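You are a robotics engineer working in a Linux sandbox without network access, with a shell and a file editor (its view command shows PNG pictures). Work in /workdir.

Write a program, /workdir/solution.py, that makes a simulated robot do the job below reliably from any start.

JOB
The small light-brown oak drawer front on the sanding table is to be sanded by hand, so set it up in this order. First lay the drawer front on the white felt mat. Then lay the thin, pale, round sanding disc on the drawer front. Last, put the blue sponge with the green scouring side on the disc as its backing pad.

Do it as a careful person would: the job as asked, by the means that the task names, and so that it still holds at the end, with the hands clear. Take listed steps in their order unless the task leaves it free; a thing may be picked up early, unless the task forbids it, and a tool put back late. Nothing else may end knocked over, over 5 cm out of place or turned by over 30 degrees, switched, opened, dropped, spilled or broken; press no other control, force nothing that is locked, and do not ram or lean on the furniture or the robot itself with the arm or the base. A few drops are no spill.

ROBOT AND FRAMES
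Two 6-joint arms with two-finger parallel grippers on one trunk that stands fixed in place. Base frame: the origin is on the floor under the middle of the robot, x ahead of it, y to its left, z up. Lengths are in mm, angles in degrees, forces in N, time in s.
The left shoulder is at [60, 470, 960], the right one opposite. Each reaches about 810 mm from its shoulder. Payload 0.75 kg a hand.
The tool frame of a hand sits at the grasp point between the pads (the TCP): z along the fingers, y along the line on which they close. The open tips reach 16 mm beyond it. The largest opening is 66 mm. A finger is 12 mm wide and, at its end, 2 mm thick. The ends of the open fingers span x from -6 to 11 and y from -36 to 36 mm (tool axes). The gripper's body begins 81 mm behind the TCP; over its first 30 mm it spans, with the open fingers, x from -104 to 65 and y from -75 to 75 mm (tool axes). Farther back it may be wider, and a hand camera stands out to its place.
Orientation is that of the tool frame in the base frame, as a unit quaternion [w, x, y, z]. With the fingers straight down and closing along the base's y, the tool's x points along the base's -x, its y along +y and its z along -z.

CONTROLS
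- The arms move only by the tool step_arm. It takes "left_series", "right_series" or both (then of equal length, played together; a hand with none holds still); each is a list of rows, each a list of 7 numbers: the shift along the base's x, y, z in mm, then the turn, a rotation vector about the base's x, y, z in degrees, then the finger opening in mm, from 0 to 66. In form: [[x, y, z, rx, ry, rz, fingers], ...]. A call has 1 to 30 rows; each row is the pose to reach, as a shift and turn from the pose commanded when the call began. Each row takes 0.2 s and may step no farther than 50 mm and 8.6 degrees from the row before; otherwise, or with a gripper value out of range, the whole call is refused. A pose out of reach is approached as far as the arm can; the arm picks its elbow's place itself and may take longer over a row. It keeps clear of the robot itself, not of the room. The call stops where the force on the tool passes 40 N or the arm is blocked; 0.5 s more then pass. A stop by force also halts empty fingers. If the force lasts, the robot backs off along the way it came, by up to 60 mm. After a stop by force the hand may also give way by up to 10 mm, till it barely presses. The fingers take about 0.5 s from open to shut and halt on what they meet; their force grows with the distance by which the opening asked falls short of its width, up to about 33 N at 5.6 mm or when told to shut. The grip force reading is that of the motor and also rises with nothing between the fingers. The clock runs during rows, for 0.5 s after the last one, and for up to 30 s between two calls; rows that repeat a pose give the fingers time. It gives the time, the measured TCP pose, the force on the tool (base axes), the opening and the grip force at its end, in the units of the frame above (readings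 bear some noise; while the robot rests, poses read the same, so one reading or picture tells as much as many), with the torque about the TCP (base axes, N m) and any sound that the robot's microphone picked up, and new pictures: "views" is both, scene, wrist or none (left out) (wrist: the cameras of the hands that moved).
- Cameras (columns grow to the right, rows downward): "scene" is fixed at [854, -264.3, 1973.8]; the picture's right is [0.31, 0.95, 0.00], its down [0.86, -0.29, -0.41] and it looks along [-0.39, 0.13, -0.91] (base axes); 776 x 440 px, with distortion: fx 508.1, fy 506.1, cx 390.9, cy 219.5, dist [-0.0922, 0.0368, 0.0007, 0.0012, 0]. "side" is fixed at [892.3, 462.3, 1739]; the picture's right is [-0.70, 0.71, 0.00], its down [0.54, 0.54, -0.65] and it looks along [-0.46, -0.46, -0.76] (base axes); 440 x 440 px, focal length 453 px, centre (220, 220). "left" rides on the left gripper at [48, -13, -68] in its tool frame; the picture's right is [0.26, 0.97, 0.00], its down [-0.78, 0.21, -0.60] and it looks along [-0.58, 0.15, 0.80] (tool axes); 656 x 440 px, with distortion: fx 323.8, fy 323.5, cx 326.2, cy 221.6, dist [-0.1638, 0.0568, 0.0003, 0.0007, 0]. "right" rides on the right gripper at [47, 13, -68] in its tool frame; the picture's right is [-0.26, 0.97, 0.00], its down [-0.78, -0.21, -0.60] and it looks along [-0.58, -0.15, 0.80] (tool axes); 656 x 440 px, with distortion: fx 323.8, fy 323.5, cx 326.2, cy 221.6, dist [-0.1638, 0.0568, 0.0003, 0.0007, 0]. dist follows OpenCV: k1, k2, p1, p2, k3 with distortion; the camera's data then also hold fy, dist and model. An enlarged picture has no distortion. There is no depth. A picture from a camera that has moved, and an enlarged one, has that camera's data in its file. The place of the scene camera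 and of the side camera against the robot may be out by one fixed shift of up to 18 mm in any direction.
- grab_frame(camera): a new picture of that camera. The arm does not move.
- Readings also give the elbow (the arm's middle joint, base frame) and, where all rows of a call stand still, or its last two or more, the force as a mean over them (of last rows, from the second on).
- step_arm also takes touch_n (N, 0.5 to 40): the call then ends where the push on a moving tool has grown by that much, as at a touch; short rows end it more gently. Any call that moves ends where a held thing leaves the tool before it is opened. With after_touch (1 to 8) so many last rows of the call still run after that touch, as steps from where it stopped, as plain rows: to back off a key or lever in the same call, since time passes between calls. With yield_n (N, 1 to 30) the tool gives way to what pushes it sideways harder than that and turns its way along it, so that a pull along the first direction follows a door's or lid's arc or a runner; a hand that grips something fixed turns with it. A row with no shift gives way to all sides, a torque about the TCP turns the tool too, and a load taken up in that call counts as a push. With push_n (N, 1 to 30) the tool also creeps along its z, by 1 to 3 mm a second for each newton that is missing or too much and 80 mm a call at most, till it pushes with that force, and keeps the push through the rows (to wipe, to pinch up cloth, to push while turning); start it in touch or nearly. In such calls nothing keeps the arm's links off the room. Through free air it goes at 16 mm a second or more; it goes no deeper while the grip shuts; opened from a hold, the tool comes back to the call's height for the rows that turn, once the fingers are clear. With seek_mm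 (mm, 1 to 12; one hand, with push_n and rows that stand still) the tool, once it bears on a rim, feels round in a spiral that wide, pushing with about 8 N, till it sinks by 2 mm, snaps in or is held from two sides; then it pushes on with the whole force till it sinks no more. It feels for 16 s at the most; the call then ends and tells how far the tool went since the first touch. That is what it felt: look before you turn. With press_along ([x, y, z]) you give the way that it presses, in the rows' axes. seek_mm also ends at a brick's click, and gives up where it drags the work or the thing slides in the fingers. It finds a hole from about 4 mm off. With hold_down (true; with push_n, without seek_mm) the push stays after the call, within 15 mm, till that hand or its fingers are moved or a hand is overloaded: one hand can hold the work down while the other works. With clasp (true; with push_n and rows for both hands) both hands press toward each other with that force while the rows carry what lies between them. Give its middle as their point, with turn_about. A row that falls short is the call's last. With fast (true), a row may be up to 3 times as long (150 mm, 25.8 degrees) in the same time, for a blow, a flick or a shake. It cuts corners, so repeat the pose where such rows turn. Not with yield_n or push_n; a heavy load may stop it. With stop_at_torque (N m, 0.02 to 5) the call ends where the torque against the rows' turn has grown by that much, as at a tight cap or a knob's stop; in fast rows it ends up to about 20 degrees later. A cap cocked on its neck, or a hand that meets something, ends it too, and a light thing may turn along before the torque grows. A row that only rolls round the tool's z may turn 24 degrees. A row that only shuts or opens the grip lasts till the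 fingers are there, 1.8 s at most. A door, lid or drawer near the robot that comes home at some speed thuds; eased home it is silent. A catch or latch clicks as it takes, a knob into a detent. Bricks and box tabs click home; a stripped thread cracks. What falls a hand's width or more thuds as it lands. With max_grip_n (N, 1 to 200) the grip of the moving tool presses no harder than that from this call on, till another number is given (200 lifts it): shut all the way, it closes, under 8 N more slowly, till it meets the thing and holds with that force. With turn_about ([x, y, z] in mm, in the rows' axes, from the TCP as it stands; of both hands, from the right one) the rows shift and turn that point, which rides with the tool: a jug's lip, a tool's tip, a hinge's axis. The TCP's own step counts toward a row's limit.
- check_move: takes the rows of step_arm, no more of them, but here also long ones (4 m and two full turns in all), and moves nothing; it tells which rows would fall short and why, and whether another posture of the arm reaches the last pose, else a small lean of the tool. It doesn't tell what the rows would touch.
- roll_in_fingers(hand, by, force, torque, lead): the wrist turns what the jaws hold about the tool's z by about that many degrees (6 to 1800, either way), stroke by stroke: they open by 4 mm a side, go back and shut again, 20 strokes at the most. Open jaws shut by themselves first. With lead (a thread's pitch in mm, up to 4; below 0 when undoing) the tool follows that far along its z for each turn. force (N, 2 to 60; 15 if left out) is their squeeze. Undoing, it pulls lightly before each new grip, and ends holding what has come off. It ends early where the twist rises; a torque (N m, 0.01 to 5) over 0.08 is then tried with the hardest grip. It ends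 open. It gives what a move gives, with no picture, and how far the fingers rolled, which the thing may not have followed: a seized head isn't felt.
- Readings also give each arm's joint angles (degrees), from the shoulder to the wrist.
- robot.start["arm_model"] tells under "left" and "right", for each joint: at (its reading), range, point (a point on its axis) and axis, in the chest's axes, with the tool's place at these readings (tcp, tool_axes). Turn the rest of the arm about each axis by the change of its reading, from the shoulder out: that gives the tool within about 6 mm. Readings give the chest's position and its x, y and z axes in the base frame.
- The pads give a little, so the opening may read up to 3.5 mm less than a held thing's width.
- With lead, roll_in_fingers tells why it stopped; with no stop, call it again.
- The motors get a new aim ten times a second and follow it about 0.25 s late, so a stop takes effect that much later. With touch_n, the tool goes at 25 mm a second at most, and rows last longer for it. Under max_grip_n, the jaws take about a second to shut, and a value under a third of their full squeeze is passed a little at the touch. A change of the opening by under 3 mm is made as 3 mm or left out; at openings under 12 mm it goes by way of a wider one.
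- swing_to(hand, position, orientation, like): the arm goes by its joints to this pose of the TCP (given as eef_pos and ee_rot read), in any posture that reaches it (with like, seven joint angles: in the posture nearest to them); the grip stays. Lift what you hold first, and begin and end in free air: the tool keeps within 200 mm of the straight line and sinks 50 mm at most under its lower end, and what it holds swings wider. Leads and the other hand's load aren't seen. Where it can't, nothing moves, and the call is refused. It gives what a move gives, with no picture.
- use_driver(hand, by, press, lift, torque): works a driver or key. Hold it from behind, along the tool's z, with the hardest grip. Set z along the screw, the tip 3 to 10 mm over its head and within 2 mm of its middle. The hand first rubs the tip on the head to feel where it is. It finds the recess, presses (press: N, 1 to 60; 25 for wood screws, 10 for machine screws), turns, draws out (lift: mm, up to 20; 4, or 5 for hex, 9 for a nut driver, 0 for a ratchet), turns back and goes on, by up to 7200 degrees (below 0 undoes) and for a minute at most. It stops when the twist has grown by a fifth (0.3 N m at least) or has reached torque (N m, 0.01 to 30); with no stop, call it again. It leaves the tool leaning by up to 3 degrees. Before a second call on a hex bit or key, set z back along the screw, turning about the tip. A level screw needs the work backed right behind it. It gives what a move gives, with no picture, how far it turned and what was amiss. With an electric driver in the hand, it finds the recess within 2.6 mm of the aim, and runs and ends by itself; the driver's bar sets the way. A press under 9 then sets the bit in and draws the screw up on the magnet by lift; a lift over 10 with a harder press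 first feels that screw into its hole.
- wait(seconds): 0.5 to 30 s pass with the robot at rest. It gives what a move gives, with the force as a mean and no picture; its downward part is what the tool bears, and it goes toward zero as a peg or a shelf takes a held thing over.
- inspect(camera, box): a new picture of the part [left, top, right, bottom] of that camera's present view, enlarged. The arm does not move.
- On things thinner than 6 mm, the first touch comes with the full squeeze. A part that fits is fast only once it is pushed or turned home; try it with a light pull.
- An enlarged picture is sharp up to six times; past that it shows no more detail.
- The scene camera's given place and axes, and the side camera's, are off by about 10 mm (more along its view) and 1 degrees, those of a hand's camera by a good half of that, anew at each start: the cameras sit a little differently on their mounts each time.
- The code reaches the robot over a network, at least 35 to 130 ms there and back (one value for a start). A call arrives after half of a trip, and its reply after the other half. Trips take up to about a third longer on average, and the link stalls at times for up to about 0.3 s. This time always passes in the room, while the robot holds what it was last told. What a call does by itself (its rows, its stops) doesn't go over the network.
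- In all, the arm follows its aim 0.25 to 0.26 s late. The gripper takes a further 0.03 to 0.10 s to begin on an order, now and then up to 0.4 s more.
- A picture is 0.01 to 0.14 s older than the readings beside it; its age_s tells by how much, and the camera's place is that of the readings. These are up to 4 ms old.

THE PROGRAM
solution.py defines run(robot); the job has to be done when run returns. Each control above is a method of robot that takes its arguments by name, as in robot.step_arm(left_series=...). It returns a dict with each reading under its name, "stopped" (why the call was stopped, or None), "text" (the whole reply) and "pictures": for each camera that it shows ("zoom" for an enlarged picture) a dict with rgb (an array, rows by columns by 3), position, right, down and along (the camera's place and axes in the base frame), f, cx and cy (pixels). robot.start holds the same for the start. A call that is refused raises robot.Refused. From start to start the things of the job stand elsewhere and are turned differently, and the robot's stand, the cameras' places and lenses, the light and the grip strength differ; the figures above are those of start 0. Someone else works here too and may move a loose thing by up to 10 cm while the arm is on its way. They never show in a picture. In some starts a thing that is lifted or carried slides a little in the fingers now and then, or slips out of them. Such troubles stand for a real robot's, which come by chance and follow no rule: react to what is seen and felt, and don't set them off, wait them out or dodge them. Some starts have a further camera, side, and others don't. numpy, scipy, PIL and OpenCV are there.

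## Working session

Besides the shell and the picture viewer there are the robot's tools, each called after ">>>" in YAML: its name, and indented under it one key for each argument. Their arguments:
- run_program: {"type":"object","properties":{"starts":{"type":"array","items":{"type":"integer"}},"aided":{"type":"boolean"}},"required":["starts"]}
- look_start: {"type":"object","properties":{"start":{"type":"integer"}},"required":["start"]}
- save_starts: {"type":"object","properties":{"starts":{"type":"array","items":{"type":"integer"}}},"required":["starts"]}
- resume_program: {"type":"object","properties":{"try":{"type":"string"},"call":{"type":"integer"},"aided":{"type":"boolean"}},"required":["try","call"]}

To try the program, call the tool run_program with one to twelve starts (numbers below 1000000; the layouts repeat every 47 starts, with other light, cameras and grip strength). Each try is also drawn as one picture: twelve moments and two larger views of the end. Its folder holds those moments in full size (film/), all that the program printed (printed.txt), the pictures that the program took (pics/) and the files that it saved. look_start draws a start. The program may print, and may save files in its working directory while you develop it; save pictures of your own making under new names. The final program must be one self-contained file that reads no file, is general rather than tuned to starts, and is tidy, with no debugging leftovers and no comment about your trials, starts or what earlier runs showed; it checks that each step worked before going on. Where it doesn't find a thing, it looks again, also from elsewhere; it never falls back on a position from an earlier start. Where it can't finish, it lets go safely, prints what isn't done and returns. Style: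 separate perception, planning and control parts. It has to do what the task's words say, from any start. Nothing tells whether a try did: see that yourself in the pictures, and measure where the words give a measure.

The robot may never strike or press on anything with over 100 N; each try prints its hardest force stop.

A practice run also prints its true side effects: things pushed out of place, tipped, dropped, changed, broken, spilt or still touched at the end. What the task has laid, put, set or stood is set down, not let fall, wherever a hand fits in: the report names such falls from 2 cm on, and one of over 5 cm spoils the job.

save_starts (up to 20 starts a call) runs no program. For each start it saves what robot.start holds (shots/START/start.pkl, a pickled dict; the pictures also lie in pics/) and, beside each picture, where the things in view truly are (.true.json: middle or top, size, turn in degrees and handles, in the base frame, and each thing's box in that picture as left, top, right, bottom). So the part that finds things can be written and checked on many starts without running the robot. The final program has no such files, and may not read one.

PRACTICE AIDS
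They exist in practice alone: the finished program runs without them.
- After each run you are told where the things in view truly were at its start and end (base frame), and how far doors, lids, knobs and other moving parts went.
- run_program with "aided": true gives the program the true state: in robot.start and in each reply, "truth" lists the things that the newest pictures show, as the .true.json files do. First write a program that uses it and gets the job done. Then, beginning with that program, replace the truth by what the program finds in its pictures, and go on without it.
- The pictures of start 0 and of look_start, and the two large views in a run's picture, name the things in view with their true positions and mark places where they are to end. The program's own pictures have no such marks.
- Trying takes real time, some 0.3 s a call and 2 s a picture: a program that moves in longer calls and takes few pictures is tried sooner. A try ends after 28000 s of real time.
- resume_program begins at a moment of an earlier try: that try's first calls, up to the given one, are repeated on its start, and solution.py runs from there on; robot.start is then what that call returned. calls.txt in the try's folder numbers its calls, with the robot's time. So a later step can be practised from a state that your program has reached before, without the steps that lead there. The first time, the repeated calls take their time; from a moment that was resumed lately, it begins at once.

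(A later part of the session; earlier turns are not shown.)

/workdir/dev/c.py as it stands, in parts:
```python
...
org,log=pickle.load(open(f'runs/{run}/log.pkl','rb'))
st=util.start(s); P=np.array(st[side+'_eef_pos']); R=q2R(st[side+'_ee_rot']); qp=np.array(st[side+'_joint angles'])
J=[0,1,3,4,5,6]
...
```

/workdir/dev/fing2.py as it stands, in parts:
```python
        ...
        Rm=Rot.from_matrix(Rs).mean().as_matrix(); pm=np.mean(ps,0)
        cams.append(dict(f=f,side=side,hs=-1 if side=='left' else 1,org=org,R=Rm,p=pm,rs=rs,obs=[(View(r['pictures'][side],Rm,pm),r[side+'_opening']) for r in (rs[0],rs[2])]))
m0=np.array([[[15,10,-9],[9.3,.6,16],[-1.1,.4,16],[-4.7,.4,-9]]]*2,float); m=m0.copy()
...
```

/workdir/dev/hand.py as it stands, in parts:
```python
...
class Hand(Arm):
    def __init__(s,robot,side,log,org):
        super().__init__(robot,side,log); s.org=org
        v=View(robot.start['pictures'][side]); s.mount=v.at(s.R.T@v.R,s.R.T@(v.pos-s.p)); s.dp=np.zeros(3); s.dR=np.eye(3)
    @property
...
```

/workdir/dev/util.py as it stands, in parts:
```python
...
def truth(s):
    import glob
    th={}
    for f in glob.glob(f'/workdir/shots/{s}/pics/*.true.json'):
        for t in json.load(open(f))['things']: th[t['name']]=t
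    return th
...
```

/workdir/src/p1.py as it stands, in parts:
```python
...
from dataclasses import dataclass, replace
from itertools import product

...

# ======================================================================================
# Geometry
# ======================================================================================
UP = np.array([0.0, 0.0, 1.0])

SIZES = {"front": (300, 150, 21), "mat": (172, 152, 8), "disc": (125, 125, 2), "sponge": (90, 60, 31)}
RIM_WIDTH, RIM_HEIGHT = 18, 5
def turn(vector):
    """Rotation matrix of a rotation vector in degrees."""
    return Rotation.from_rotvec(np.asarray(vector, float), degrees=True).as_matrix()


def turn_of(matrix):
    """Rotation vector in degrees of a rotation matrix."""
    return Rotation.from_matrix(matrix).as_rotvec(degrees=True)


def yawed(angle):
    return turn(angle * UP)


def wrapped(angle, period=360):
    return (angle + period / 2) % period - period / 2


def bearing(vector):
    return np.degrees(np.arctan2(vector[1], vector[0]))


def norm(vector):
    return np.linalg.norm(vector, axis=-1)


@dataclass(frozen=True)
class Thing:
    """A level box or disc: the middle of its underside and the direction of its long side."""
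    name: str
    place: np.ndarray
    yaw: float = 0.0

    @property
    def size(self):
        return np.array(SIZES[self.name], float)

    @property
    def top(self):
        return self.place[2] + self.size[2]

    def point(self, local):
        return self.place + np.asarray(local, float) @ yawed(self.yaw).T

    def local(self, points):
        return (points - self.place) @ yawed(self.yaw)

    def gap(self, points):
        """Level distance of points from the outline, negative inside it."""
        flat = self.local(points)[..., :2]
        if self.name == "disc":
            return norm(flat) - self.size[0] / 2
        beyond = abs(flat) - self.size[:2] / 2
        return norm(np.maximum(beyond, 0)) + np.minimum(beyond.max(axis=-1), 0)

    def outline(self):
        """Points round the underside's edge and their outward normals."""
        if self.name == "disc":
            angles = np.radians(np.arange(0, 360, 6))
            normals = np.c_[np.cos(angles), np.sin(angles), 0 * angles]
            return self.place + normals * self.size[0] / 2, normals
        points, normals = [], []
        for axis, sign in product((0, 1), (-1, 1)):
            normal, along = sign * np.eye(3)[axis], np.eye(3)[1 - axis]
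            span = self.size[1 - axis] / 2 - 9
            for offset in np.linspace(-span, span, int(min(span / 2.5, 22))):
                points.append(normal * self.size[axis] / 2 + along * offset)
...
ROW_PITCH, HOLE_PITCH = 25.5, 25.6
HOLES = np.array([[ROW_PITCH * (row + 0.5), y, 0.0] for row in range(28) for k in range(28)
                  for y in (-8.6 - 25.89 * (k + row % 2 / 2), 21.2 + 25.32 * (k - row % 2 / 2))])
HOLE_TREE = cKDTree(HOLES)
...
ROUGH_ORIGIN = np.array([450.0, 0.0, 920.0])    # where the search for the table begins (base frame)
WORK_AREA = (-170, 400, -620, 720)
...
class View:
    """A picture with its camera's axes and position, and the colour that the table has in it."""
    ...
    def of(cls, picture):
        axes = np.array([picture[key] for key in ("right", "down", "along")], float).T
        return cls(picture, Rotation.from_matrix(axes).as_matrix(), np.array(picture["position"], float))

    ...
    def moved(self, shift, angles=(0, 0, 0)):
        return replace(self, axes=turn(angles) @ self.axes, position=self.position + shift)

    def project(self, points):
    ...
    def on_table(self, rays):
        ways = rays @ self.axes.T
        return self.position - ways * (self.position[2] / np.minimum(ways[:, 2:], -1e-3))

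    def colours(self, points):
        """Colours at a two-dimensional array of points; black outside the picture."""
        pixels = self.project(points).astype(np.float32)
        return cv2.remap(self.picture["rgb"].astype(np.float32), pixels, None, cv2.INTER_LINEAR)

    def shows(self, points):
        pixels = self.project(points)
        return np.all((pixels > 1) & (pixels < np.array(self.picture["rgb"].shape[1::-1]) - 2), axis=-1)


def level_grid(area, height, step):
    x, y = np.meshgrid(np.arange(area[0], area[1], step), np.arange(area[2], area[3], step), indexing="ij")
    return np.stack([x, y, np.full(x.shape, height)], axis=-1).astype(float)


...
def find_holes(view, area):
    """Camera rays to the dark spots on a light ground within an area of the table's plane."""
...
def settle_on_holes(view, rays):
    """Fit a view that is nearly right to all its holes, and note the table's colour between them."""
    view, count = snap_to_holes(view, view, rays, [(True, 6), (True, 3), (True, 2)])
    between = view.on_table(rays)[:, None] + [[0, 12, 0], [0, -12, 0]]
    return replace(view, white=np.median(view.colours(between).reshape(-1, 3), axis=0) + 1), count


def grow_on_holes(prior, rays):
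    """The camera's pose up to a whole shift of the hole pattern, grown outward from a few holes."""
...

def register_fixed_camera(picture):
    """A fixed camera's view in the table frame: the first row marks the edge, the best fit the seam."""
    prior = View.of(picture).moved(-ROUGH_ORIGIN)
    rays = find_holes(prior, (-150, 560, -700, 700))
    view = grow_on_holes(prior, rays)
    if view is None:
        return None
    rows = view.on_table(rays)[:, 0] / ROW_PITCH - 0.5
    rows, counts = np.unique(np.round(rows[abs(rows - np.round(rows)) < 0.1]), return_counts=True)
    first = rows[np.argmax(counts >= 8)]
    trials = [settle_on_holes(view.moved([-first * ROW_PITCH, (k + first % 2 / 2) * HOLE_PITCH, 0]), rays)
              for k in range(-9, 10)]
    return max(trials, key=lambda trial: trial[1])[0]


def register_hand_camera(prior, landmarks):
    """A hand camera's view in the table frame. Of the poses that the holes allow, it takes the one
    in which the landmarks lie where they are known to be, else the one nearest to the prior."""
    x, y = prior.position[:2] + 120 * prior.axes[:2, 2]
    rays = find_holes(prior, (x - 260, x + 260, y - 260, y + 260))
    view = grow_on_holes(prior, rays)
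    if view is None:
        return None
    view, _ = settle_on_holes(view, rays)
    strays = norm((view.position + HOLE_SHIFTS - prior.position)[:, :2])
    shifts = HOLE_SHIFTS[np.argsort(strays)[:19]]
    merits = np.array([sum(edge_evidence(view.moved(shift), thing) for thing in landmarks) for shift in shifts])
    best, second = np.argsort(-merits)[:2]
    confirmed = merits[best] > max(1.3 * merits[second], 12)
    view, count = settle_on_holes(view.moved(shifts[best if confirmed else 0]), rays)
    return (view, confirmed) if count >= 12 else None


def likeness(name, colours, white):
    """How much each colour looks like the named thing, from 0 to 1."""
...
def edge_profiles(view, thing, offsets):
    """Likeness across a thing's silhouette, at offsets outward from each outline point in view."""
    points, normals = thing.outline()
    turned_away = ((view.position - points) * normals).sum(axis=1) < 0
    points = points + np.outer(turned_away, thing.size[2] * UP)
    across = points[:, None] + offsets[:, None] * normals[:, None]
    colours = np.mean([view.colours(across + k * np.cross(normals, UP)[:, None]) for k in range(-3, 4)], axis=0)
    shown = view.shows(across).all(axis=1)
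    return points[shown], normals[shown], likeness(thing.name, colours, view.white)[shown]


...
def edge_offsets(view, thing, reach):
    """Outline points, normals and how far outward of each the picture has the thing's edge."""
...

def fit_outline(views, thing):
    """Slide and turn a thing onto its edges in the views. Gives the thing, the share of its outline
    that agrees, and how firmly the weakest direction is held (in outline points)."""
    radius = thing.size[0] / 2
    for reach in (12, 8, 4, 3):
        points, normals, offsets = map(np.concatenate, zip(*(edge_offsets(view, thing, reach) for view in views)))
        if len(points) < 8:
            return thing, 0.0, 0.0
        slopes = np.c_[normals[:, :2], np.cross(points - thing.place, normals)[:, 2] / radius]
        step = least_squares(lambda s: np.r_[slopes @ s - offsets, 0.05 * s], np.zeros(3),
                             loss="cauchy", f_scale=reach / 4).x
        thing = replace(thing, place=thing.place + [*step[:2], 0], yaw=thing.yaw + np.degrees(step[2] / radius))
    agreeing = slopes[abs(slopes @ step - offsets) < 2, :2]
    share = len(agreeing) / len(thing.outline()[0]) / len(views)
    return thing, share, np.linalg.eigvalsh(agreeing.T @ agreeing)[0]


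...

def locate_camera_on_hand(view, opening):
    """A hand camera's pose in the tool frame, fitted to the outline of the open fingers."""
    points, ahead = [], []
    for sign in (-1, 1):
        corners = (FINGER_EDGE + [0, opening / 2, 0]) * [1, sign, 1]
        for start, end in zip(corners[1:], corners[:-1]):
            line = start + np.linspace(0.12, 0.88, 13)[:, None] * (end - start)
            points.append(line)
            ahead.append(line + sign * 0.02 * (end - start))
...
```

```bash
cd /workdir/src; python - <<'E'
s=open('p1.py').read()
a=s.index('@dataclass(frozen=True)\nclass Thing'); b=s.index('# ======================================================================================\n# Perception')
s=s[:a]+'''@dataclass(frozen=True)
class Frame:
    """A place and three axes. A hand's frame has the tool's axes and sits between the fingertips."""
    place: np.ndarray
    axes: np.ndarray

    @property
    def yaw(self):
        return bearing(self.axes[:, 0])

    def point(self, local):
        return self.place + np.asarray(local, float) @ self.axes.T

    def local(self, points):
        return (points - self.place) @ self.axes

    def shifted(self, shift):
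        return replace(self, place=self.place + shift)

    def at_height(self, height):
        return self.shifted((height - self.place[2]) * UP)

    def carried(self, before, after):
        """This frame once something that it is fixed to has gone from before to after."""
        return replace(self, place=after.point(before.local(self.place)), axes=after.axes @ before.axes.T @ self.axes)

    def way_to(self, other, step, turn_step=5):
        """Frames from here to the other, in even steps of so many mm and degrees at most."""
        shift, angles = other.place - self.place, turn_of(other.axes @ self.axes.T)
        count = int(max(norm(shift) / step, norm(angles) / turn_step)) + 1
        return [replace(self, place=self.place + share * shift, axes=turn(share * angles) @ self.axes)
                for share in np.arange(1, count + 1) / count]


@dataclass(frozen=True)
class Thing(Frame):
    """A box or disc. Its frame sits in the middle of its underside, with x along the long side."""
    name: str

    @property
    def size(self):
        return np.array(SIZES[self.name], float)

    @property
    def top(self):
        return self.place[2] + self.size[2]

    def gap(self, points):
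        """Level distance of points from the outline, negative inside it."""
        flat = self.local(points)[..., :2]
        if self.name == "disc":
            return norm(flat) - self.size[0] / 2
        beyond = abs(flat) - self.size[:2] / 2
        return norm(np.maximum(beyond, 0)) + np.minimum(beyond.max(axis=-1), 0)

    def gap_to(self, other):
        return min(self.gap(other.outline()[0]).min(), other.gap(self.outline()[0]).min())

    def outline(self):
        """Points round the underside's edge and their outward normals."""
        points, normals = local_outline(self.name)
        return self.point(points), normals @ self.axes.T


@cache
def local_outline(name):
    half = np.array(SIZES[name]) / 2
    if name == "disc":
        normals = np.array([yawed(angle)[:, 0] for angle in range(0, 360, 6)])
        return normals * half[0], normals
    points, normals = [], []
    for axis, sign in product((0, 1), (-1, 1)):
        span = half[1 - axis] - 8
        for offset in np.linspace(-span, span, int(min(span / 2.2, 22))):
            normals.append(sign * np.eye(3)[axis])
            points.append(normals[-1] * half[axis] + np.eye(3)[1 - axis] * offset)
    return np.array(points), np.array(normals)


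'''+s[b:]
s=s.replace('from itertools import product','from functools import cache\nfrom itertools import product')
s=s.replace('"sponge": (90, 60, 31)','"sponge": (90, 60, 32)')
a=s.index('def register_fixed_camera'); b=s.index('def register_hand_camera')
s=s[:a]+'''def register_scene_camera(picture):
    """The scene camera's view in the table frame: the first row marks the edge, the best fit the seam."""
    prior = View.of(picture).moved(-ROUGH_ORIGIN)
    rays = find_holes(prior, (-150, 560, -700, 700))
    view = grow_on_holes(prior, rays)
    if view is None:
        return None
    view = view.moved([6 * ROW_PITCH, 0, 0])
    distances, nearest = HOLE_TREE.query(view.on_table(rays))
    rows, counts = np.unique(HOLES[nearest[distances < 2], 0] // ROW_PITCH, return_counts=True)
    first = rows[np.argmax(counts >= 8)]
    trials = [settle_on_holes(view.moved([-first * ROW_PITCH, (k + first % 2 / 2) * HOLE_PITCH, 0]), rays)[0]
              for k in range(-9, 10)]
    return min(trials, key=lambda trial: np.minimum(HOLE_TREE.query(trial.on_table(rays))[0], 2.5).sum())


'''+s[b:]
s=s.replace('''    turned_away = ((view.position - points) * normals).sum(axis=1) < 0
    points = points + np.outer(turned_away, thing.size[2] * UP)
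''','''    upper = (((view.position - points) * normals).sum(axis=1) < 0) | (thing.name in ("mat", "disc"))
    points = points + np.outer(upper, thing.size[2] * thing.axes[:, 2])
''').replace('k * np.cross(normals, UP)[:, None]) for k in range(-3, 4)], axis=0)','k * along[:, None]) for k in range(-3, 4)], axis=0)').replace('''    across = points[:, None] + offsets[:, None] * normals[:, None]
''','''    across = points[:, None] + offsets[:, None] * normals[:, None]
    along = np.cross(normals, thing.axes[:, 2])
''')
a=s.index('def fit_outline'); b=s.index('def locate_camera_on_hand')
s=s[:a]+'''def fit_outline(view, thing):
    """Slide and turn a thing onto its edges in a view. Gives the thing, the share of its outline
    that agrees, and how firmly the weakest direction is held (in outline points)."""
    radius = thing.size[0] / 2
    for reach in (14, 8, 4, 3):
        points, normals, offsets = edge_offsets(view, thing, reach)
        if len(points) < 8:
            return thing, 0.0, 0.0
        slopes = np.c_[normals[:, :2], np.cross(points - thing.place, normals) @ thing.axes[:, 2] / radius]
        step = least_squares(lambda s: np.r_[slopes @ s - offsets, 0.05 * s], np.zeros(3),
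                             loss="cauchy", f_scale=reach / 4).x
        thing = replace(thing.shifted([*step[:2], 0]), axes=thing.axes @ yawed(np.degrees(step[2] / radius)))
    agreeing = slopes[abs(slopes @ step - offsets) < 2, :2]
    return thing, len(agreeing) / len(thing.outline()[0]), np.linalg.eigvalsh(agreeing.T @ agreeing)[0]


def rough_places(view, name):
    """The best few matches of a thing's footprint, anywhere in the work area."""
    step, size = 4, SIZES[name]
    grid = level_grid(WORK_AREA, 0, step)
    layers = [cv2.blur(view.colours(level_grid(WORK_AREA, height, step / 2)), (3, 3))[::2, ::2]
              for height in (0, size[2])]
    image = likeness(name, np.array(layers), view.white).min(axis=0)
    half = step * int(np.hypot(*size[:2]) / 2 / step + 7)
    window = level_grid((-half, half + 1, -half, half + 1), 0, step)
    shapes = [Thing(np.zeros(3), yawed(yaw), name) for yaw in range(-90, 90, 180 if name == "disc" else 6)]
    matches = []
    for gaps in (shape.gap(window) for shape in shapes):
        inner, outer = (gaps < -2) & (gaps > -30), (gaps > 4) & (gaps < 22)
        matches.append(cv2.filter2D(image, -1, inner / inner.sum() - outer / outer.sum(), borderType=0))
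    best, which = np.max(matches, axis=0), np.argmax(matches, axis=0)
    peaks = np.argwhere((best == cv2.dilate(best, np.ones((21, 21)))) & (best > 0.15))
    peaks = sorted(peaks, key=lambda at: -best[tuple(at)])[:3]
    return [shapes[which[i, j]].shifted(grid[i, j]) for i, j in peaks]


def at_rest(thing, others):
    """The thing, level, on the highest of the others that lies under its middle."""
    under = [other.top for other in others if other.name != thing.name and other.gap(thing.place) < 0]
    return replace(thing, axes=yawed(thing.yaw)).at_height(max(under, default=0.0))


def find_thing(view, name, supports, enlarge=None):
    """The best fit of the named thing in a view, or None; enlarge(thing) may give a sharper view."""
    for rough in rough_places(view, name):
        thing = at_rest(rough, supports)
        thing = thing.shifted((view.position - rough.place) * [1, 1, 0] * thing.place[2] / view.position[2])
        thing, share, _ = fit_outline(view, thing)
        if share > 0.25:
            thing, share, firmness = fit_outline(enlarge(thing) if enlarge else view, at_rest(thing, supports))
            if share > (0.7 if name == "mat" else 0.55) and firmness > 6:
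                return thing
    return None


'''+s[b:]
open('p1.py','w').write(s)
E
cat > p2.py <<'E'


# ======================================================================================
# Planning
# ======================================================================================

SHOULDERS = {"left": np.array([60.0, 470.0, 960.0]), "right": np.array([60.0, -470.0, 960.0])}
UPPER_ARM, FOREARM, ELBOW_OFFSET = 305.9, 300.0, 11.31
TIP = np.array([5.0, 0.0, 15.5])                        # between the fingertips, from the TCP
WRIST = np.array([0.0, 0.0, -200.0]) - TIP              # the wrist, from the fingertips
TOOL_ON_WRIST = np.array([[0.0, 0.0, 1.0], [0.0, 1.0, 0.0], [-1.0, 0.0, 0.0]])
JOINT_RANGE = np.array([(-120, 120), (-60, 64), (36, 164), (-165, 165), (-100, 120), (-165, 165)])

BACK_OF_TABLE, BACK_HEIGHT = 245, 21        # other work lies beyond this line
TRAVEL_HEIGHT = 140
FRONT_BITE, DISC_BITE = 45, 22              # how far the fingers reach over each
CARRY_GAP = 12


class Setback(Exception):
    """A step didn't go as planned; the hand backs off and the table is looked at anew."""


def leaning(heading, lean):
    """Tool axes: fingers down, leaning toward the heading, closing across it."""
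    return yawed(heading) @ turn([0, -lean, 0]) @ np.diag([-1.0, 1.0, -1.0])


def sideways(side, heading, dip=0.0):
    """Tool axes: fingers toward the heading, one above the other, the camera on the upper side."""
    return leaning(heading, 90 - dip) @ yawed(90 if side == "left" else -90)


@dataclass
class Arm:
    """An arm's kinematics, and how far the hand truly is from where its motors say."""
    side: str
    shift: np.ndarray       # true place in the table frame less the place as read
    twist: np.ndarray       # true tool axes within the axes as read

    @property
    def signs(self):
        mirror = 1 if self.side == "right" else -1
        return np.array([mirror, 1, 1, mirror, 1, mirror])

    @property
    def shoulder(self):
        return SHOULDERS[self.side] + self.shift

    def as_read(self, frame):
        return Frame(frame.place - self.shift, frame.axes @ self.twist.T)

    def as_true(self, frame):
        return Frame(frame.place + self.shift, frame.axes @ self.twist)

    def postures(self, read):
        """Joint angles for a frame as read, with the wrist upright and flipped; at most stretched."""
        wrist = read.point(WRIST) - SHOULDERS[self.side]
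        span = np.clip(norm(wrist), 20, UPPER_ARM + FOREARM - 1)
        rise = np.degrees(np.arctan2(wrist[2], norm(wrist[:2])))
        upper, fore = (np.degrees(np.arccos((a * a + span * span - b * b) / (2 * a * span)))
                       for a, b in ((UPPER_ARM, FOREARM), (FOREARM, UPPER_ARM)))
        forearm = yawed(bearing(wrist)) @ turn([0, fore - rise, 0])
        roll, bend, spin = Rotation.from_matrix(forearm.T @ read.axes @ TOOL_ON_WRIST.T).as_euler("XYX", degrees=True)
        arm = [bearing(wrist), 90 - ELBOW_OFFSET - rise - upper, ELBOW_OFFSET + upper + fore]
        return wrapped(np.array([arm + [roll, bend, spin], arm + [roll + 180, -bend, spin + 180]])) * self.signs

    def posture_near(self, read, joints):
        changes = wrapped(self.postures(read) - joints)
        return joints + changes[np.argmin(abs(changes).sum(axis=1))]

    def frame_at(self, joints):
        waist, shoulder, elbow, *wrist = joints * self.signs
        upper = yawed(waist) @ turn([0, shoulder + ELBOW_OFFSET - 90, 0])
        forearm = yawed(waist) @ turn([0, shoulder + elbow - 90, 0])
        axes = forearm @ Rotation.from_euler("XYX", wrist, degrees=True).as_matrix() @ TOOL_ON_WRIST
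        return Frame(SHOULDERS[self.side] + UPPER_ARM * upper[:, 0] + FOREARM * forearm[:, 0] - axes @ WRIST, axes)

    def strain(self, frames, flipped=False):
        """How awkward the worst of some frames is for the arm; infinite if one is out of reach."""
        joints = np.array([self.postures(self.as_read(frame))[int(flipped)] for frame in frames])
        if np.any((joints < JOINT_RANGE[:, 0]) | (joints > JOINT_RANGE[:, 1])):
            return np.inf
        elbow, bend = joints[:, 2], abs(joints[:, 4])
        return (np.maximum([(62 - elbow) / 12, (elbow - 148) / 8, (25 - bend) / 12], 0) ** 2).sum(axis=0).max()


def ground_height(points, things):
    """Height of what lies under points: the table with its ledge and apron, or a thing."""
    x = points[..., 0]
    height = np.select([x > BACK_OF_TABLE, x > -4, x > -24, x > -140], [BACK_HEIGHT, 0, -26, -98], -87.0)
    for thing in things:
        height = np.where(thing.gap(points) < 4, np.maximum(height, thing.top), height)
    return height


def clearance(frames, opening, things):
    """Least height over the ground of the hand's parts, other than the fingers' ends."""
    fingers = [(x, opening / 2 + y, z) for x, y, z in
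               ((-30, 12, -55), (11, 25, -55), (-10, 25, -55), (-43, 26, -88), (13, 26, -88))]
    rail = list(product((-43, -15, 10), (0, 25, 50, 77), (-91, -118)))
    others = [(53, 22, -74), (53, 22, -95), (-120, 27, -115), (-120, 27, -160), (30, 35, -215), (-40, 35, -215)]
    parts = np.array(fingers + rail + others)
    points = np.array([frame.point(np.vstack([parts, parts * [1, -1, 1]])) for frame in frames])
    return (points[..., 2] - ground_height(points, things)).min()


def slides_freely(stages, others):
    """Whether a thing keeps off the others through the stages, or at least comes no nearer."""
    return all(stage.gap_to(other) > min(8, stages[0].gap_to(other) - 1) for other in others for stage in stages)


def others_than(world, *names):
    return [thing for thing in world.values() if thing.name not in names]


def best_of(options, purpose):
    """The plan with the least cost among (cost, plan) pairs."""
    cost, plan = min(options, key=lambda option: option[0], default=(np.inf, None))
    if not np.isfinite(cost):
        raise Setback(f"no way to {purpose}")
    return plan


def front_goal(world):
    """On the mat's middle, lengthwise, as far as the table's edge and its back allow."""
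    mat = world["mat"]
    return Thing(np.array([np.clip(mat.place[0], 45, BACK_OF_TABLE - 150), mat.place[1], mat.top]), np.eye(3), "front")


def facing_inward(front):
    return replace(front, axes=yawed(wrapped(front.yaw, 180)))


def front_grip(front):
    """The right hand's frame with a finger on each face of the front's near end."""
    front = facing_inward(front)
    place = front.point([FRONT_BITE - front.size[0] / 2, 0, (front.size[2] - RIM_HEIGHT) / 2])
    return Frame(place, sideways("right", front.yaw))


def disc_grip(disc):
    """The left hand's frame with a finger on each face of the disc's near edge."""
    return Frame(disc.place + [DISC_BITE - disc.size[0] / 2, 0, disc.size[2] / 2], sideways("left", 0))


def stand_off(grip, bite):
    """Where a sideways hand stands before it goes in, and after it has come out."""
    return grip.shifted(-(bite + 18) * grip.axes[:, 2] * [1, 1, 0])


def can_take_by_faces(arm, grip, bite, others):
    frames = [grip, stand_off(grip, bite)]
    return grip.place[0] < -11 and np.isfinite(arm.strain(frames, flipped=True)) and clearance(frames, 40, others) > 0


def plan_front_drag(arm, world):
    """A pinch on a long rim, and the stages in which it drags the front till one end overhangs."""
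    front, others = world["front"], others_than(world, "front")
    beside_mat = np.array([68, world["mat"].outline()[0][:, 1].min() - front.size[1] / 2 - 35, front.place[2]])
    shares = np.linspace(0, 1, 13)
    options = []
    for yaw in (wrapped(front.yaw), wrapped(front.yaw + 180)):
        ways = ([Thing(front.place + s * (beside_mat - front.place) - [0, bulge * np.sin(np.pi * s), 0],
                       yawed(yaw * (1 - s)), "front") for s in shares] for bulge in range(0, 121, 15))
        stages = next((way for way in ways if slides_freely(way, others)), None)
        if stages is None:
            continue
        for rim, along, lean in product((-1, 1), (0, -35, 35, -70, -105), (0, 12, 24, 36)):
            place = [along, rim * (front.size[1] - RIM_WIDTH) / 2, front.size[2] - RIM_HEIGHT + lift_of_tips(lean)]
            pinch = Frame(stages[0].point(place), leaning(yaw, lean))
            frames = [pinch.carried(stages[0], stage) for stage in stages[::3]]
            overhang = max(0, 10 - min(frame.place[0] for frame in frames))
            cost = arm.strain(frames) + abs(yaw) / 30 + abs(along) / 50 + lean / 20 + overhang / 10
            options.append((cost, (pinch, stages)))
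    return best_of(options, "drag the drawer front")


def plan_front_carry(arm, world):
    """Where the front is laid: on the mat, turned no more than the arm needs."""
    goals = [(yaw, replace(front_goal(world), axes=yawed(yaw))) for yaw in range(0, 41, 5)]
    return best_of([(arm.strain([front_grip(goal)], flipped=True) + yaw / 8, goal) for yaw, goal in goals],
                   "lay the drawer front on the mat")


def lift_of_tips(lean):
    """Height of the middle of the fingers' ends when their lower corner touches."""
    return 5 * np.sin(np.radians(lean))


def rake_frames(thing, goal, lean, opening, height):
    """The hand's frames behind a thing and at the end of a pull that brings it to a goal."""
    back = (thing.place - goal) / norm(thing.place - goal)
    outline = (thing.outline()[0] - thing.place) @ yawed(bearing(back))
    overhang = (thing.top - height) * np.tan(np.radians(lean + 10)) + 4
    touching = outline[abs(outline[:, 1]) > opening / 2 - 3, 0].max() + overhang
    landing = outline[:, 0].max() + overhang + 7
    axes = leaning(bearing(back), lean)
    return [Frame(place, axes).at_height(height + lift_of_tips(lean))
            for place in (thing.place + landing * back, goal + touching * back)]


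def plan_rake(arm, world, name, goals, opening, height):
    """The easiest pull of a thing to one of some (cost, place) goals, by two fingers behind it."""
    thing, others = world[name], others_than(world, name)
    options = []
    for cost, goal in goals:
        if slides_freely([thing] + thing.way_to(replace(thing, place=goal), 25), others):
            for lean in range(15, 46, 5):
                frames = rake_frames(thing, goal, lean, opening, height)
                tips = frames[0].point([[0, side * (opening / 2 + 6), 0] for side in (-1, 1)])
                blocked = ground_height(tips, others).max() > height
                if clearance(frames[0].way_to(frames[1], 30) + frames, opening, others) > 4:
                    options.append((cost + arm.strain(frames) + lean / 25 + 6 * blocked, frames))
    return best_of(options, f"pull the {name} nearer")


def plan_disc_rake(arm, world, opening):
    """A pull that leaves the disc partly over the table's edge, where the hand can take it."""
    disc, goals = world["disc"], []
    for aside in range(-120, 121, 15):
        goal = replace(disc, place=np.array([21, disc.place[1] + aside, 0]))
        grip = disc_grip(goal)
        if can_take_by_faces(arm, grip, DISC_BITE, others_than(world, "disc")):
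            goals.append((arm.strain([stand_off(grip, DISC_BITE)], flipped=True) + abs(aside) / 60, goal.place))
    return plan_rake(arm, world, "disc", goals, opening, 0)


def plan_sponge_rake(arm, world, opening):
    """A pull that brings the sponge well within reach."""
    sponge = world["sponge"]
    homeward = bearing(arm.shoulder - sponge.place)
    goals = [(abs(aside) / 30 + (120 - length) / 20, sponge.place + length * yawed(homeward + aside)[:, 0])
             for aside, length in product((0, -15, 15, -30, 30), (120, 90, 60))]
    return plan_rake(arm, world, "sponge", [goal for goal in goals if goal[1][0] > 60], opening, sponge.top - 8)


def holding(offset, place, axes):
    """The hand's frame that brings a point, given by its offset in the hand, to a place."""
    return Frame(place - axes @ offset, axes)


def plan_disc_carry(arm, world, grip):
    """The hand's way with the disc: low, and dipping only over the front, till its far edge hovers there."""
    disc, front = world["disc"], facing_inward(world["front"])
    offset, others = grip.local(disc.place), others_than(world, "disc")

    def hovering(place, heading, dip):
        height = front.top + CARRY_GAP + disc.size[0] / 2 * np.sin(np.radians(dip))
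        return holding(offset, np.r_[place[:2], height], sideways("left", heading, dip))

    lifted = hovering(disc.place + [12, 0, 0], 0, 0)
    options = []
    for back, heading, dip, early in product((0, 20, 40, 60), range(-70, -29, 10), (24, 32, 40), (6, 15)):
        goal = front.point([-back, 0, 0])
        frames = [lifted, hovering(goal + [-12, 55, 0], heading / 2, early), hovering(goal, heading, dip)]
        if clearance(lifted.way_to(frames[1], 30) + frames[1].way_to(frames[2], 15), 2, others) > 5 and \
                clearance([disc_release(frames[2], front)], 16, others) > 1:
            cost = arm.strain(frames, flipped=True) + back / 8 + dip / 6 + early / 9 + abs(heading + 55) / 30
            options.append((cost, (frames, goal)))
    return best_of(options, "lay the disc on the drawer front")


def disc_release(frame, front):
    """Where the opened hand has lowered the disc's near edge, and begins to draw out from under it."""
    ahead = yawed(bearing(frame.axes[:, 2]))[:, 0]
    return frame.shifted(-14 * ahead).at_height(front.top + 13)


def sponge_grip(sponge, lean, back):
    """The hand's frame with a finger on each long side of the sponge."""
    place = sponge.point([14 * np.tan(np.radians(lean)) - back, 0, 6 + lift_of_tips(lean)])
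    return Frame(place, leaning(sponge.yaw, lean))


def sponge_plans(arm, world):
    """(cost, (half turn, lean, back, goal)) for the grips that serve both to take the sponge and to set it."""
    disc, others = world["disc"], others_than(world, "sponge")
    outward = bearing(disc.place - arm.shoulder)
    for half_turn, lean, back, aside, short in product((0, 180), range(15, 51, 5), (0, 12, 24), (0, -15, 15), (0, 12)):
        sponge = replace(world["sponge"], axes=world["sponge"].axes @ yawed(half_turn))
        goal = Thing(disc.place + disc.size[2] * UP - short * yawed(outward)[:, 0], yawed(outward + aside), "sponge")
        frames = [sponge_grip(thing, lean, back) for thing in (sponge, goal)]
        frames += [frame.shifted(45 * UP) for frame in frames]
        strain = arm.strain(frames)
        if np.isfinite(strain) and clearance(frames, 66, others) > 6:
            turned = abs(wrapped(sponge.yaw - bearing(sponge.place - arm.shoulder)))
            cost = strain + lean / 15 + back / 16 + abs(aside) / 30 + short / 3 + (turned / 90) ** 2
            yield cost, (half_turn, lean, back, goal)
E
cat > p3.py <<'E'


# ======================================================================================
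# Control
# ======================================================================================

WIDE_OPEN = 66
JOINT_SLACK = np.array([0.28, 0.95, 0.6, 0.33, 0.33, 0.28])     # degrees that friction holds a joint back


class Hand:
    """One arm: moves it against its joints' friction, and keeps track of it with its camera."""

    def __init__(self, robot, side, shift):
        self.robot, self.side = robot, side
        self.arm = Arm(side, shift, np.eye(3))
        self.note(robot.start)
        self.command, self.asked_opening = self.read, WIDE_OPEN
        self.sag = np.zeros(6)
        view = View.of(robot.start["pictures"][side])
        tool = self.read.shifted(-self.read.axes @ TIP)
        self.mount = Frame(tool.local(view.position), tool.axes.T @ view.axes)
        self.calibrated = False

    @property
    def frame(self):
        return self.arm.as_true(self.read)

    def note(self, reply):
        w, *xyz = reply[self.side + "_ee_rot"]
        axes = Rotation.from_quat([*xyz, w]).as_matrix()
        self.read = Frame(reply[self.side + "_eef_pos"] + axes @ TIP, axes)
        self.joints = self.arm.posture_near(self.read, np.delete(reply[self.side + "_joint angles"], 2))
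        self.opening = reply[self.side + "_opening"]

    def learn_sag(self, directions):
        """A joint that has just moved trails its command by its sag and its slack."""
        lead = self.arm.posture_near(self.command, self.joints) - self.joints
        held = np.clip(self.sag, lead - JOINT_SLACK, lead + JOINT_SLACK)
        self.sag = np.where(directions != 0, lead - directions * JOINT_SLACK, held)

    def send(self, commands, **options):
        """Play frames (as read) as rows, with more rows where a step would be too long."""
        frames = [self.command]
        for command in commands:
            frames += frames[-1].way_to(command, 44, 8)
        for first in range(1, len(frames), 30):
            batch, base = frames[first:first + 30], self.command
            rows = [[*(frame.point(-TIP) - base.point(-TIP)), *turn_of(frame.axes @ base.axes.T), self.asked_opening]
                    for frame in batch]
            reply = self.robot.step_arm(**{self.side + "_series": np.array(rows).tolist()}, **options)
            self.note(reply)
            self.command = self.read if reply["stopped"] else batch[-1]
            if reply["stopped"]:
                raise Setback(f"{self.side} hand {reply['stopped']}")

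    def follow(self, frames, step=20, start=None):
        """Go through frames. With start, the hand is taken to bear on something while aimed there."""
        way = [start or self.frame]
        for frame in frames:
            way += way[-1].way_to(frame, step)
        before = self.joints
        joints = self.arm.posture_near(self.arm.as_read(way[0]), before)
        anchor, pushes, commands = joints, np.zeros(6), []
        for frame in way[1:]:
            joints = self.arm.posture_near(self.arm.as_read(frame), joints)
            pushes = np.clip((joints - anchor) / 0.1, -1, 1)
            anchor = joints - 0.1 * pushes
            commands.append(self.arm.frame_at(joints + self.sag + pushes * JOINT_SLACK))
        self.send(commands)
        if start is None:
            self.learn_sag(np.where((abs(pushes) == 1) & (abs(self.joints - before) > 0.4), pushes, 0))

    def reach(self, frame, tolerance=2.0, step=20):
        """Go to a frame in free air, and make up for what is missing."""
        for _ in range(7):
            self.follow([frame], step)
            missed = norm(self.frame.place - frame.place)
            if missed < tolerance and norm(turn_of(self.frame.axes @ frame.axes.T)) < tolerance:
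                return
        if missed > tolerance + 5:
            raise Setback(f"{self.side} hand stays {missed:.0f} mm from its aim")

    def set_fingers(self, opening, force=200):
        self.asked_opening = opening
        self.send([self.command] * 3, max_grip_n=force)

    def rise(self):
        if self.frame.place[2] < TRAVEL_HEIGHT - 15:
            self.follow([self.frame.at_height(TRAVEL_HEIGHT)], 30)

    def travel(self, frame, flipped=False):
        """Swing, well above the table, to over a frame."""
        self.rise()
        target = self.arm.as_read(frame.at_height(max(frame.place[2], TRAVEL_HEIGHT)))
        before, joints = self.joints, self.arm.postures(target)[int(flipped)]
        *xyz, w = Rotation.from_matrix(target.axes).as_quat().tolist()
        self.note(self.robot.swing_to(hand=self.side, position=target.point(-TIP).tolist(), orientation=[w, *xyz],
                                      like=np.insert(joints, 2, 0).tolist()))
        self.command = target
        self.learn_sag(np.sign(joints - before) * (abs(joints - before) > 2))

    def park(self):
        self.travel(Frame(self.arm.shoulder + [220, 0, 150], leaning(0, 0)))

    def picture(self):
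        return self.robot.grab_frame(camera=self.side)["pictures"][self.side]

    def look(self, landmarks, picture=None):
        """Find the hand's true frame with its camera. Gives the view and whether landmarks confirm it."""
        camera = self.frame.shifted(-self.frame.axes @ TIP)
        prior = View(picture or self.picture(), camera.axes @ self.mount.axes, camera.point(self.mount.place))
        found = register_hand_camera(prior, landmarks)
        if found is None:
            return None, False
        view, confirmed = found
        axes = view.axes @ self.mount.axes.T
        self.arm.twist = self.read.axes.T @ axes
        self.arm.shift = view.position + axes @ (TIP - self.mount.place) - self.read.place
        return view, confirmed

    def calibrate(self, world, near):
        """Once: find the camera on the hand, then the hand over the table."""
        for aside in (0, -70, 70):
            if self.calibrated:
                return
            self.travel(Frame(np.array([40, near.place[1] + aside, TRAVEL_HEIGHT]), leaning(0, 5)))
            self.set_fingers(WIDE_OPEN)
            picture = self.picture()
            view = locate_camera_on_hand(View(picture, self.mount.axes, self.mount.place), self.opening)
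            if view is not None:
                self.mount = Frame(view.position, view.axes)
                self.calibrated = self.look(world.values(), picture)[1]
        if not self.calibrated:
            raise Setback(f"the {self.side} hand's camera can't find its bearings")

    def sight(self, world, name):
        """A thing's place as the hand's camera has it now; a setback if it isn't where it was."""
        view, _ = self.look(world.values())
        if view is None:
            raise Setback(f"the {self.side} hand's camera doesn't see the table")
        thing, _, firmness = fit_outline(view, world[name])
        if firmness < 3:
            raise Setback(f"the {name} isn't where it was")
        return thing


class Overhead:
    """The scene camera."""

    def __init__(self, robot):
        self.robot = robot
        self.view = None
        self.nominal = View.of(robot.start["pictures"]["scene"])

    def refresh(self):
        picture = self.robot.grab_frame(camera="scene")["pictures"]["scene"]
        self.view = replace(self.view, picture=picture) if self.view else register_scene_camera(picture)
        return self.view

    def enlarge(self, thing):
        limits = np.array(self.view.picture["rgb"].shape[1::-1])
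        points, normals = thing.outline()
        pixels = self.view.project(np.vstack([points + 30 * normals + height * UP for height in (0, thing.size[2])]))
        corners = np.clip([pixels.min(axis=0), pixels.max(axis=0)], [[0, 0], [20, 20]], [limits - 20, limits])
        zoom = View.of(self.robot.inspect(camera="scene", box=corners.astype(int).ravel().tolist())["pictures"]["zoom"])
        return replace(self.view, picture=zoom.picture, axes=self.view.axes @ self.nominal.axes.T @ zoom.axes)

    def held(self, expected):
        """Where a thing in a hand truly is, given where it should be; None if it can't be made out."""
        thing, share, firmness = fit_outline(self.enlarge(expected), expected)
        return thing if share > 0.35 and firmness > 3 else None


# ======================================================================================
# The job
# ======================================================================================

class Job:
    def __init__(self, robot):
        self.robot = robot
        self.overhead = Overhead(robot)
        view = self.overhead.refresh()
        shift = view.position - self.overhead.nominal.position if view else -ROUGH_ORIGIN
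        self.left, self.right = Hand(robot, "left", shift), Hand(robot, "right", shift)
        self.world = {}

    # ---- seeing ----

    def find_in(self, view, found, enlarge=None):
        """Add to the things found so far those that a view shows."""
        for name in SIZES:
            if name not in found:
                thing = find_thing(view, name, found.values(), enlarge)
                if thing is not None:
                    found[name] = thing

    def survey(self):
        found = {}
        view = self.overhead.refresh()
        if view is not None:
            self.find_in(view, found, self.overhead.enlarge)
        if "mat" not in found and "mat" in self.world and "front" in found and found["front"].gap_to(self.world["mat"]) < 0:
            found = {"mat": self.world["mat"]}
            self.find_in(view, found, self.overhead.enlarge)
        return found

    def look_over_table(self):
        found = self.survey()
        if len(found) < len(SIZES):
            self.left.park()
            self.right.park()
            found = self.survey()
        self.world.update(found)
        if len(found) < len(SIZES):
            raise Setback("can't find the " + " and the ".join(name for name in SIZES if name not in found))

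    def next_step(self):
        """The first of the job's steps that isn't done, or None."""
        front, disc, sponge = (self.world[name] for name in ("front", "disc", "sponge"))
        if norm((front.place - front_goal(self.world).place)[:2]) > 22:
            return self.lay_front
        if np.any(abs(front.local(disc.place)[:2]) > [80, 20]):
            return self.lay_disc
        if norm((sponge.place - disc.place)[:2]) > 25:
            return self.put_sponge
        return None

    # ---- moves that the steps share ----

    def close_in(self, hand, name, aim, heights, flipped=False):
        """Come down over the frame that aim gives for a thing, sighting the thing at each height."""
        hand.travel(aim(self.world[name]), flipped)
        hand.look(self.world.values())
        for height in heights:
            hand.reach(aim(self.world[name]).at_height(height), 3)
            self.world[name] = hand.sight(self.world, name)
        return aim(self.world[name])

    def take_by_faces(self, hand, name, grip_of, bite, opening):
        hand.set_fingers(opening)
        base = self.world[name].top
        outside = self.close_in(hand, name, lambda thing: stand_off(grip_of(thing), bite), (base + 80, base + 55), True)
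        hand.reach(outside, 2)
        grip = grip_of(self.world[name])
        hand.reach(grip, 1.5, 12)
        hand.set_fingers(0)
        return grip

    def rake(self, name, frames, opening, press):
        hand, seen = self.left, self.world[name]
        hand.set_fingers(opening)
        start = self.close_in(hand, name, lambda thing: frames[0].shifted(thing.place - seen.place),
                              (seen.top + 70, seen.top + 30))
        hand.reach(start.shifted(10 * UP), 1.5)
        aims = [frame.shifted(-press * UP) for frame in (start, frames[1])]
        hand.follow(aims[:1], 5, start=hand.frame)
        hand.follow(aims[1:], 10, start=aims[0])
        hand.follow([frames[1].shifted(6 * frames[1].axes[:, 2] * [1, 1, 0] + 25 * UP)], 10)

    # ---- the steps ----

    def lay_front(self):
        hand = self.right
        hand.calibrate(self.world, self.world["front"])
        front = facing_inward(self.world["front"])
        if abs(front.yaw) < 20 and can_take_by_faces(hand.arm, front_grip(front), FRONT_BITE, []):
            self.carry_front()
        else:
            self.drag_front()

    def drag_front(self):
        hand, seen = self.right, self.world["front"]
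        pinch, stages = plan_front_drag(hand.arm, self.world)
        hand.set_fingers(42)
        pinch = self.close_in(hand, "front", lambda thing: pinch.carried(seen, thing), (seen.top + 90, seen.top + 50))
        front = stages[0].carried(seen, self.world["front"])
        hand.reach(pinch.shifted(12 * UP), 1.5)
        hand.follow([pinch.shifted(-2 * UP)], 5, start=hand.frame)
        hand.set_fingers(0)
        try:
            if abs(hand.opening - RIM_WIDTH) > 5:
                raise Setback("the fingers missed the drawer front's rim")
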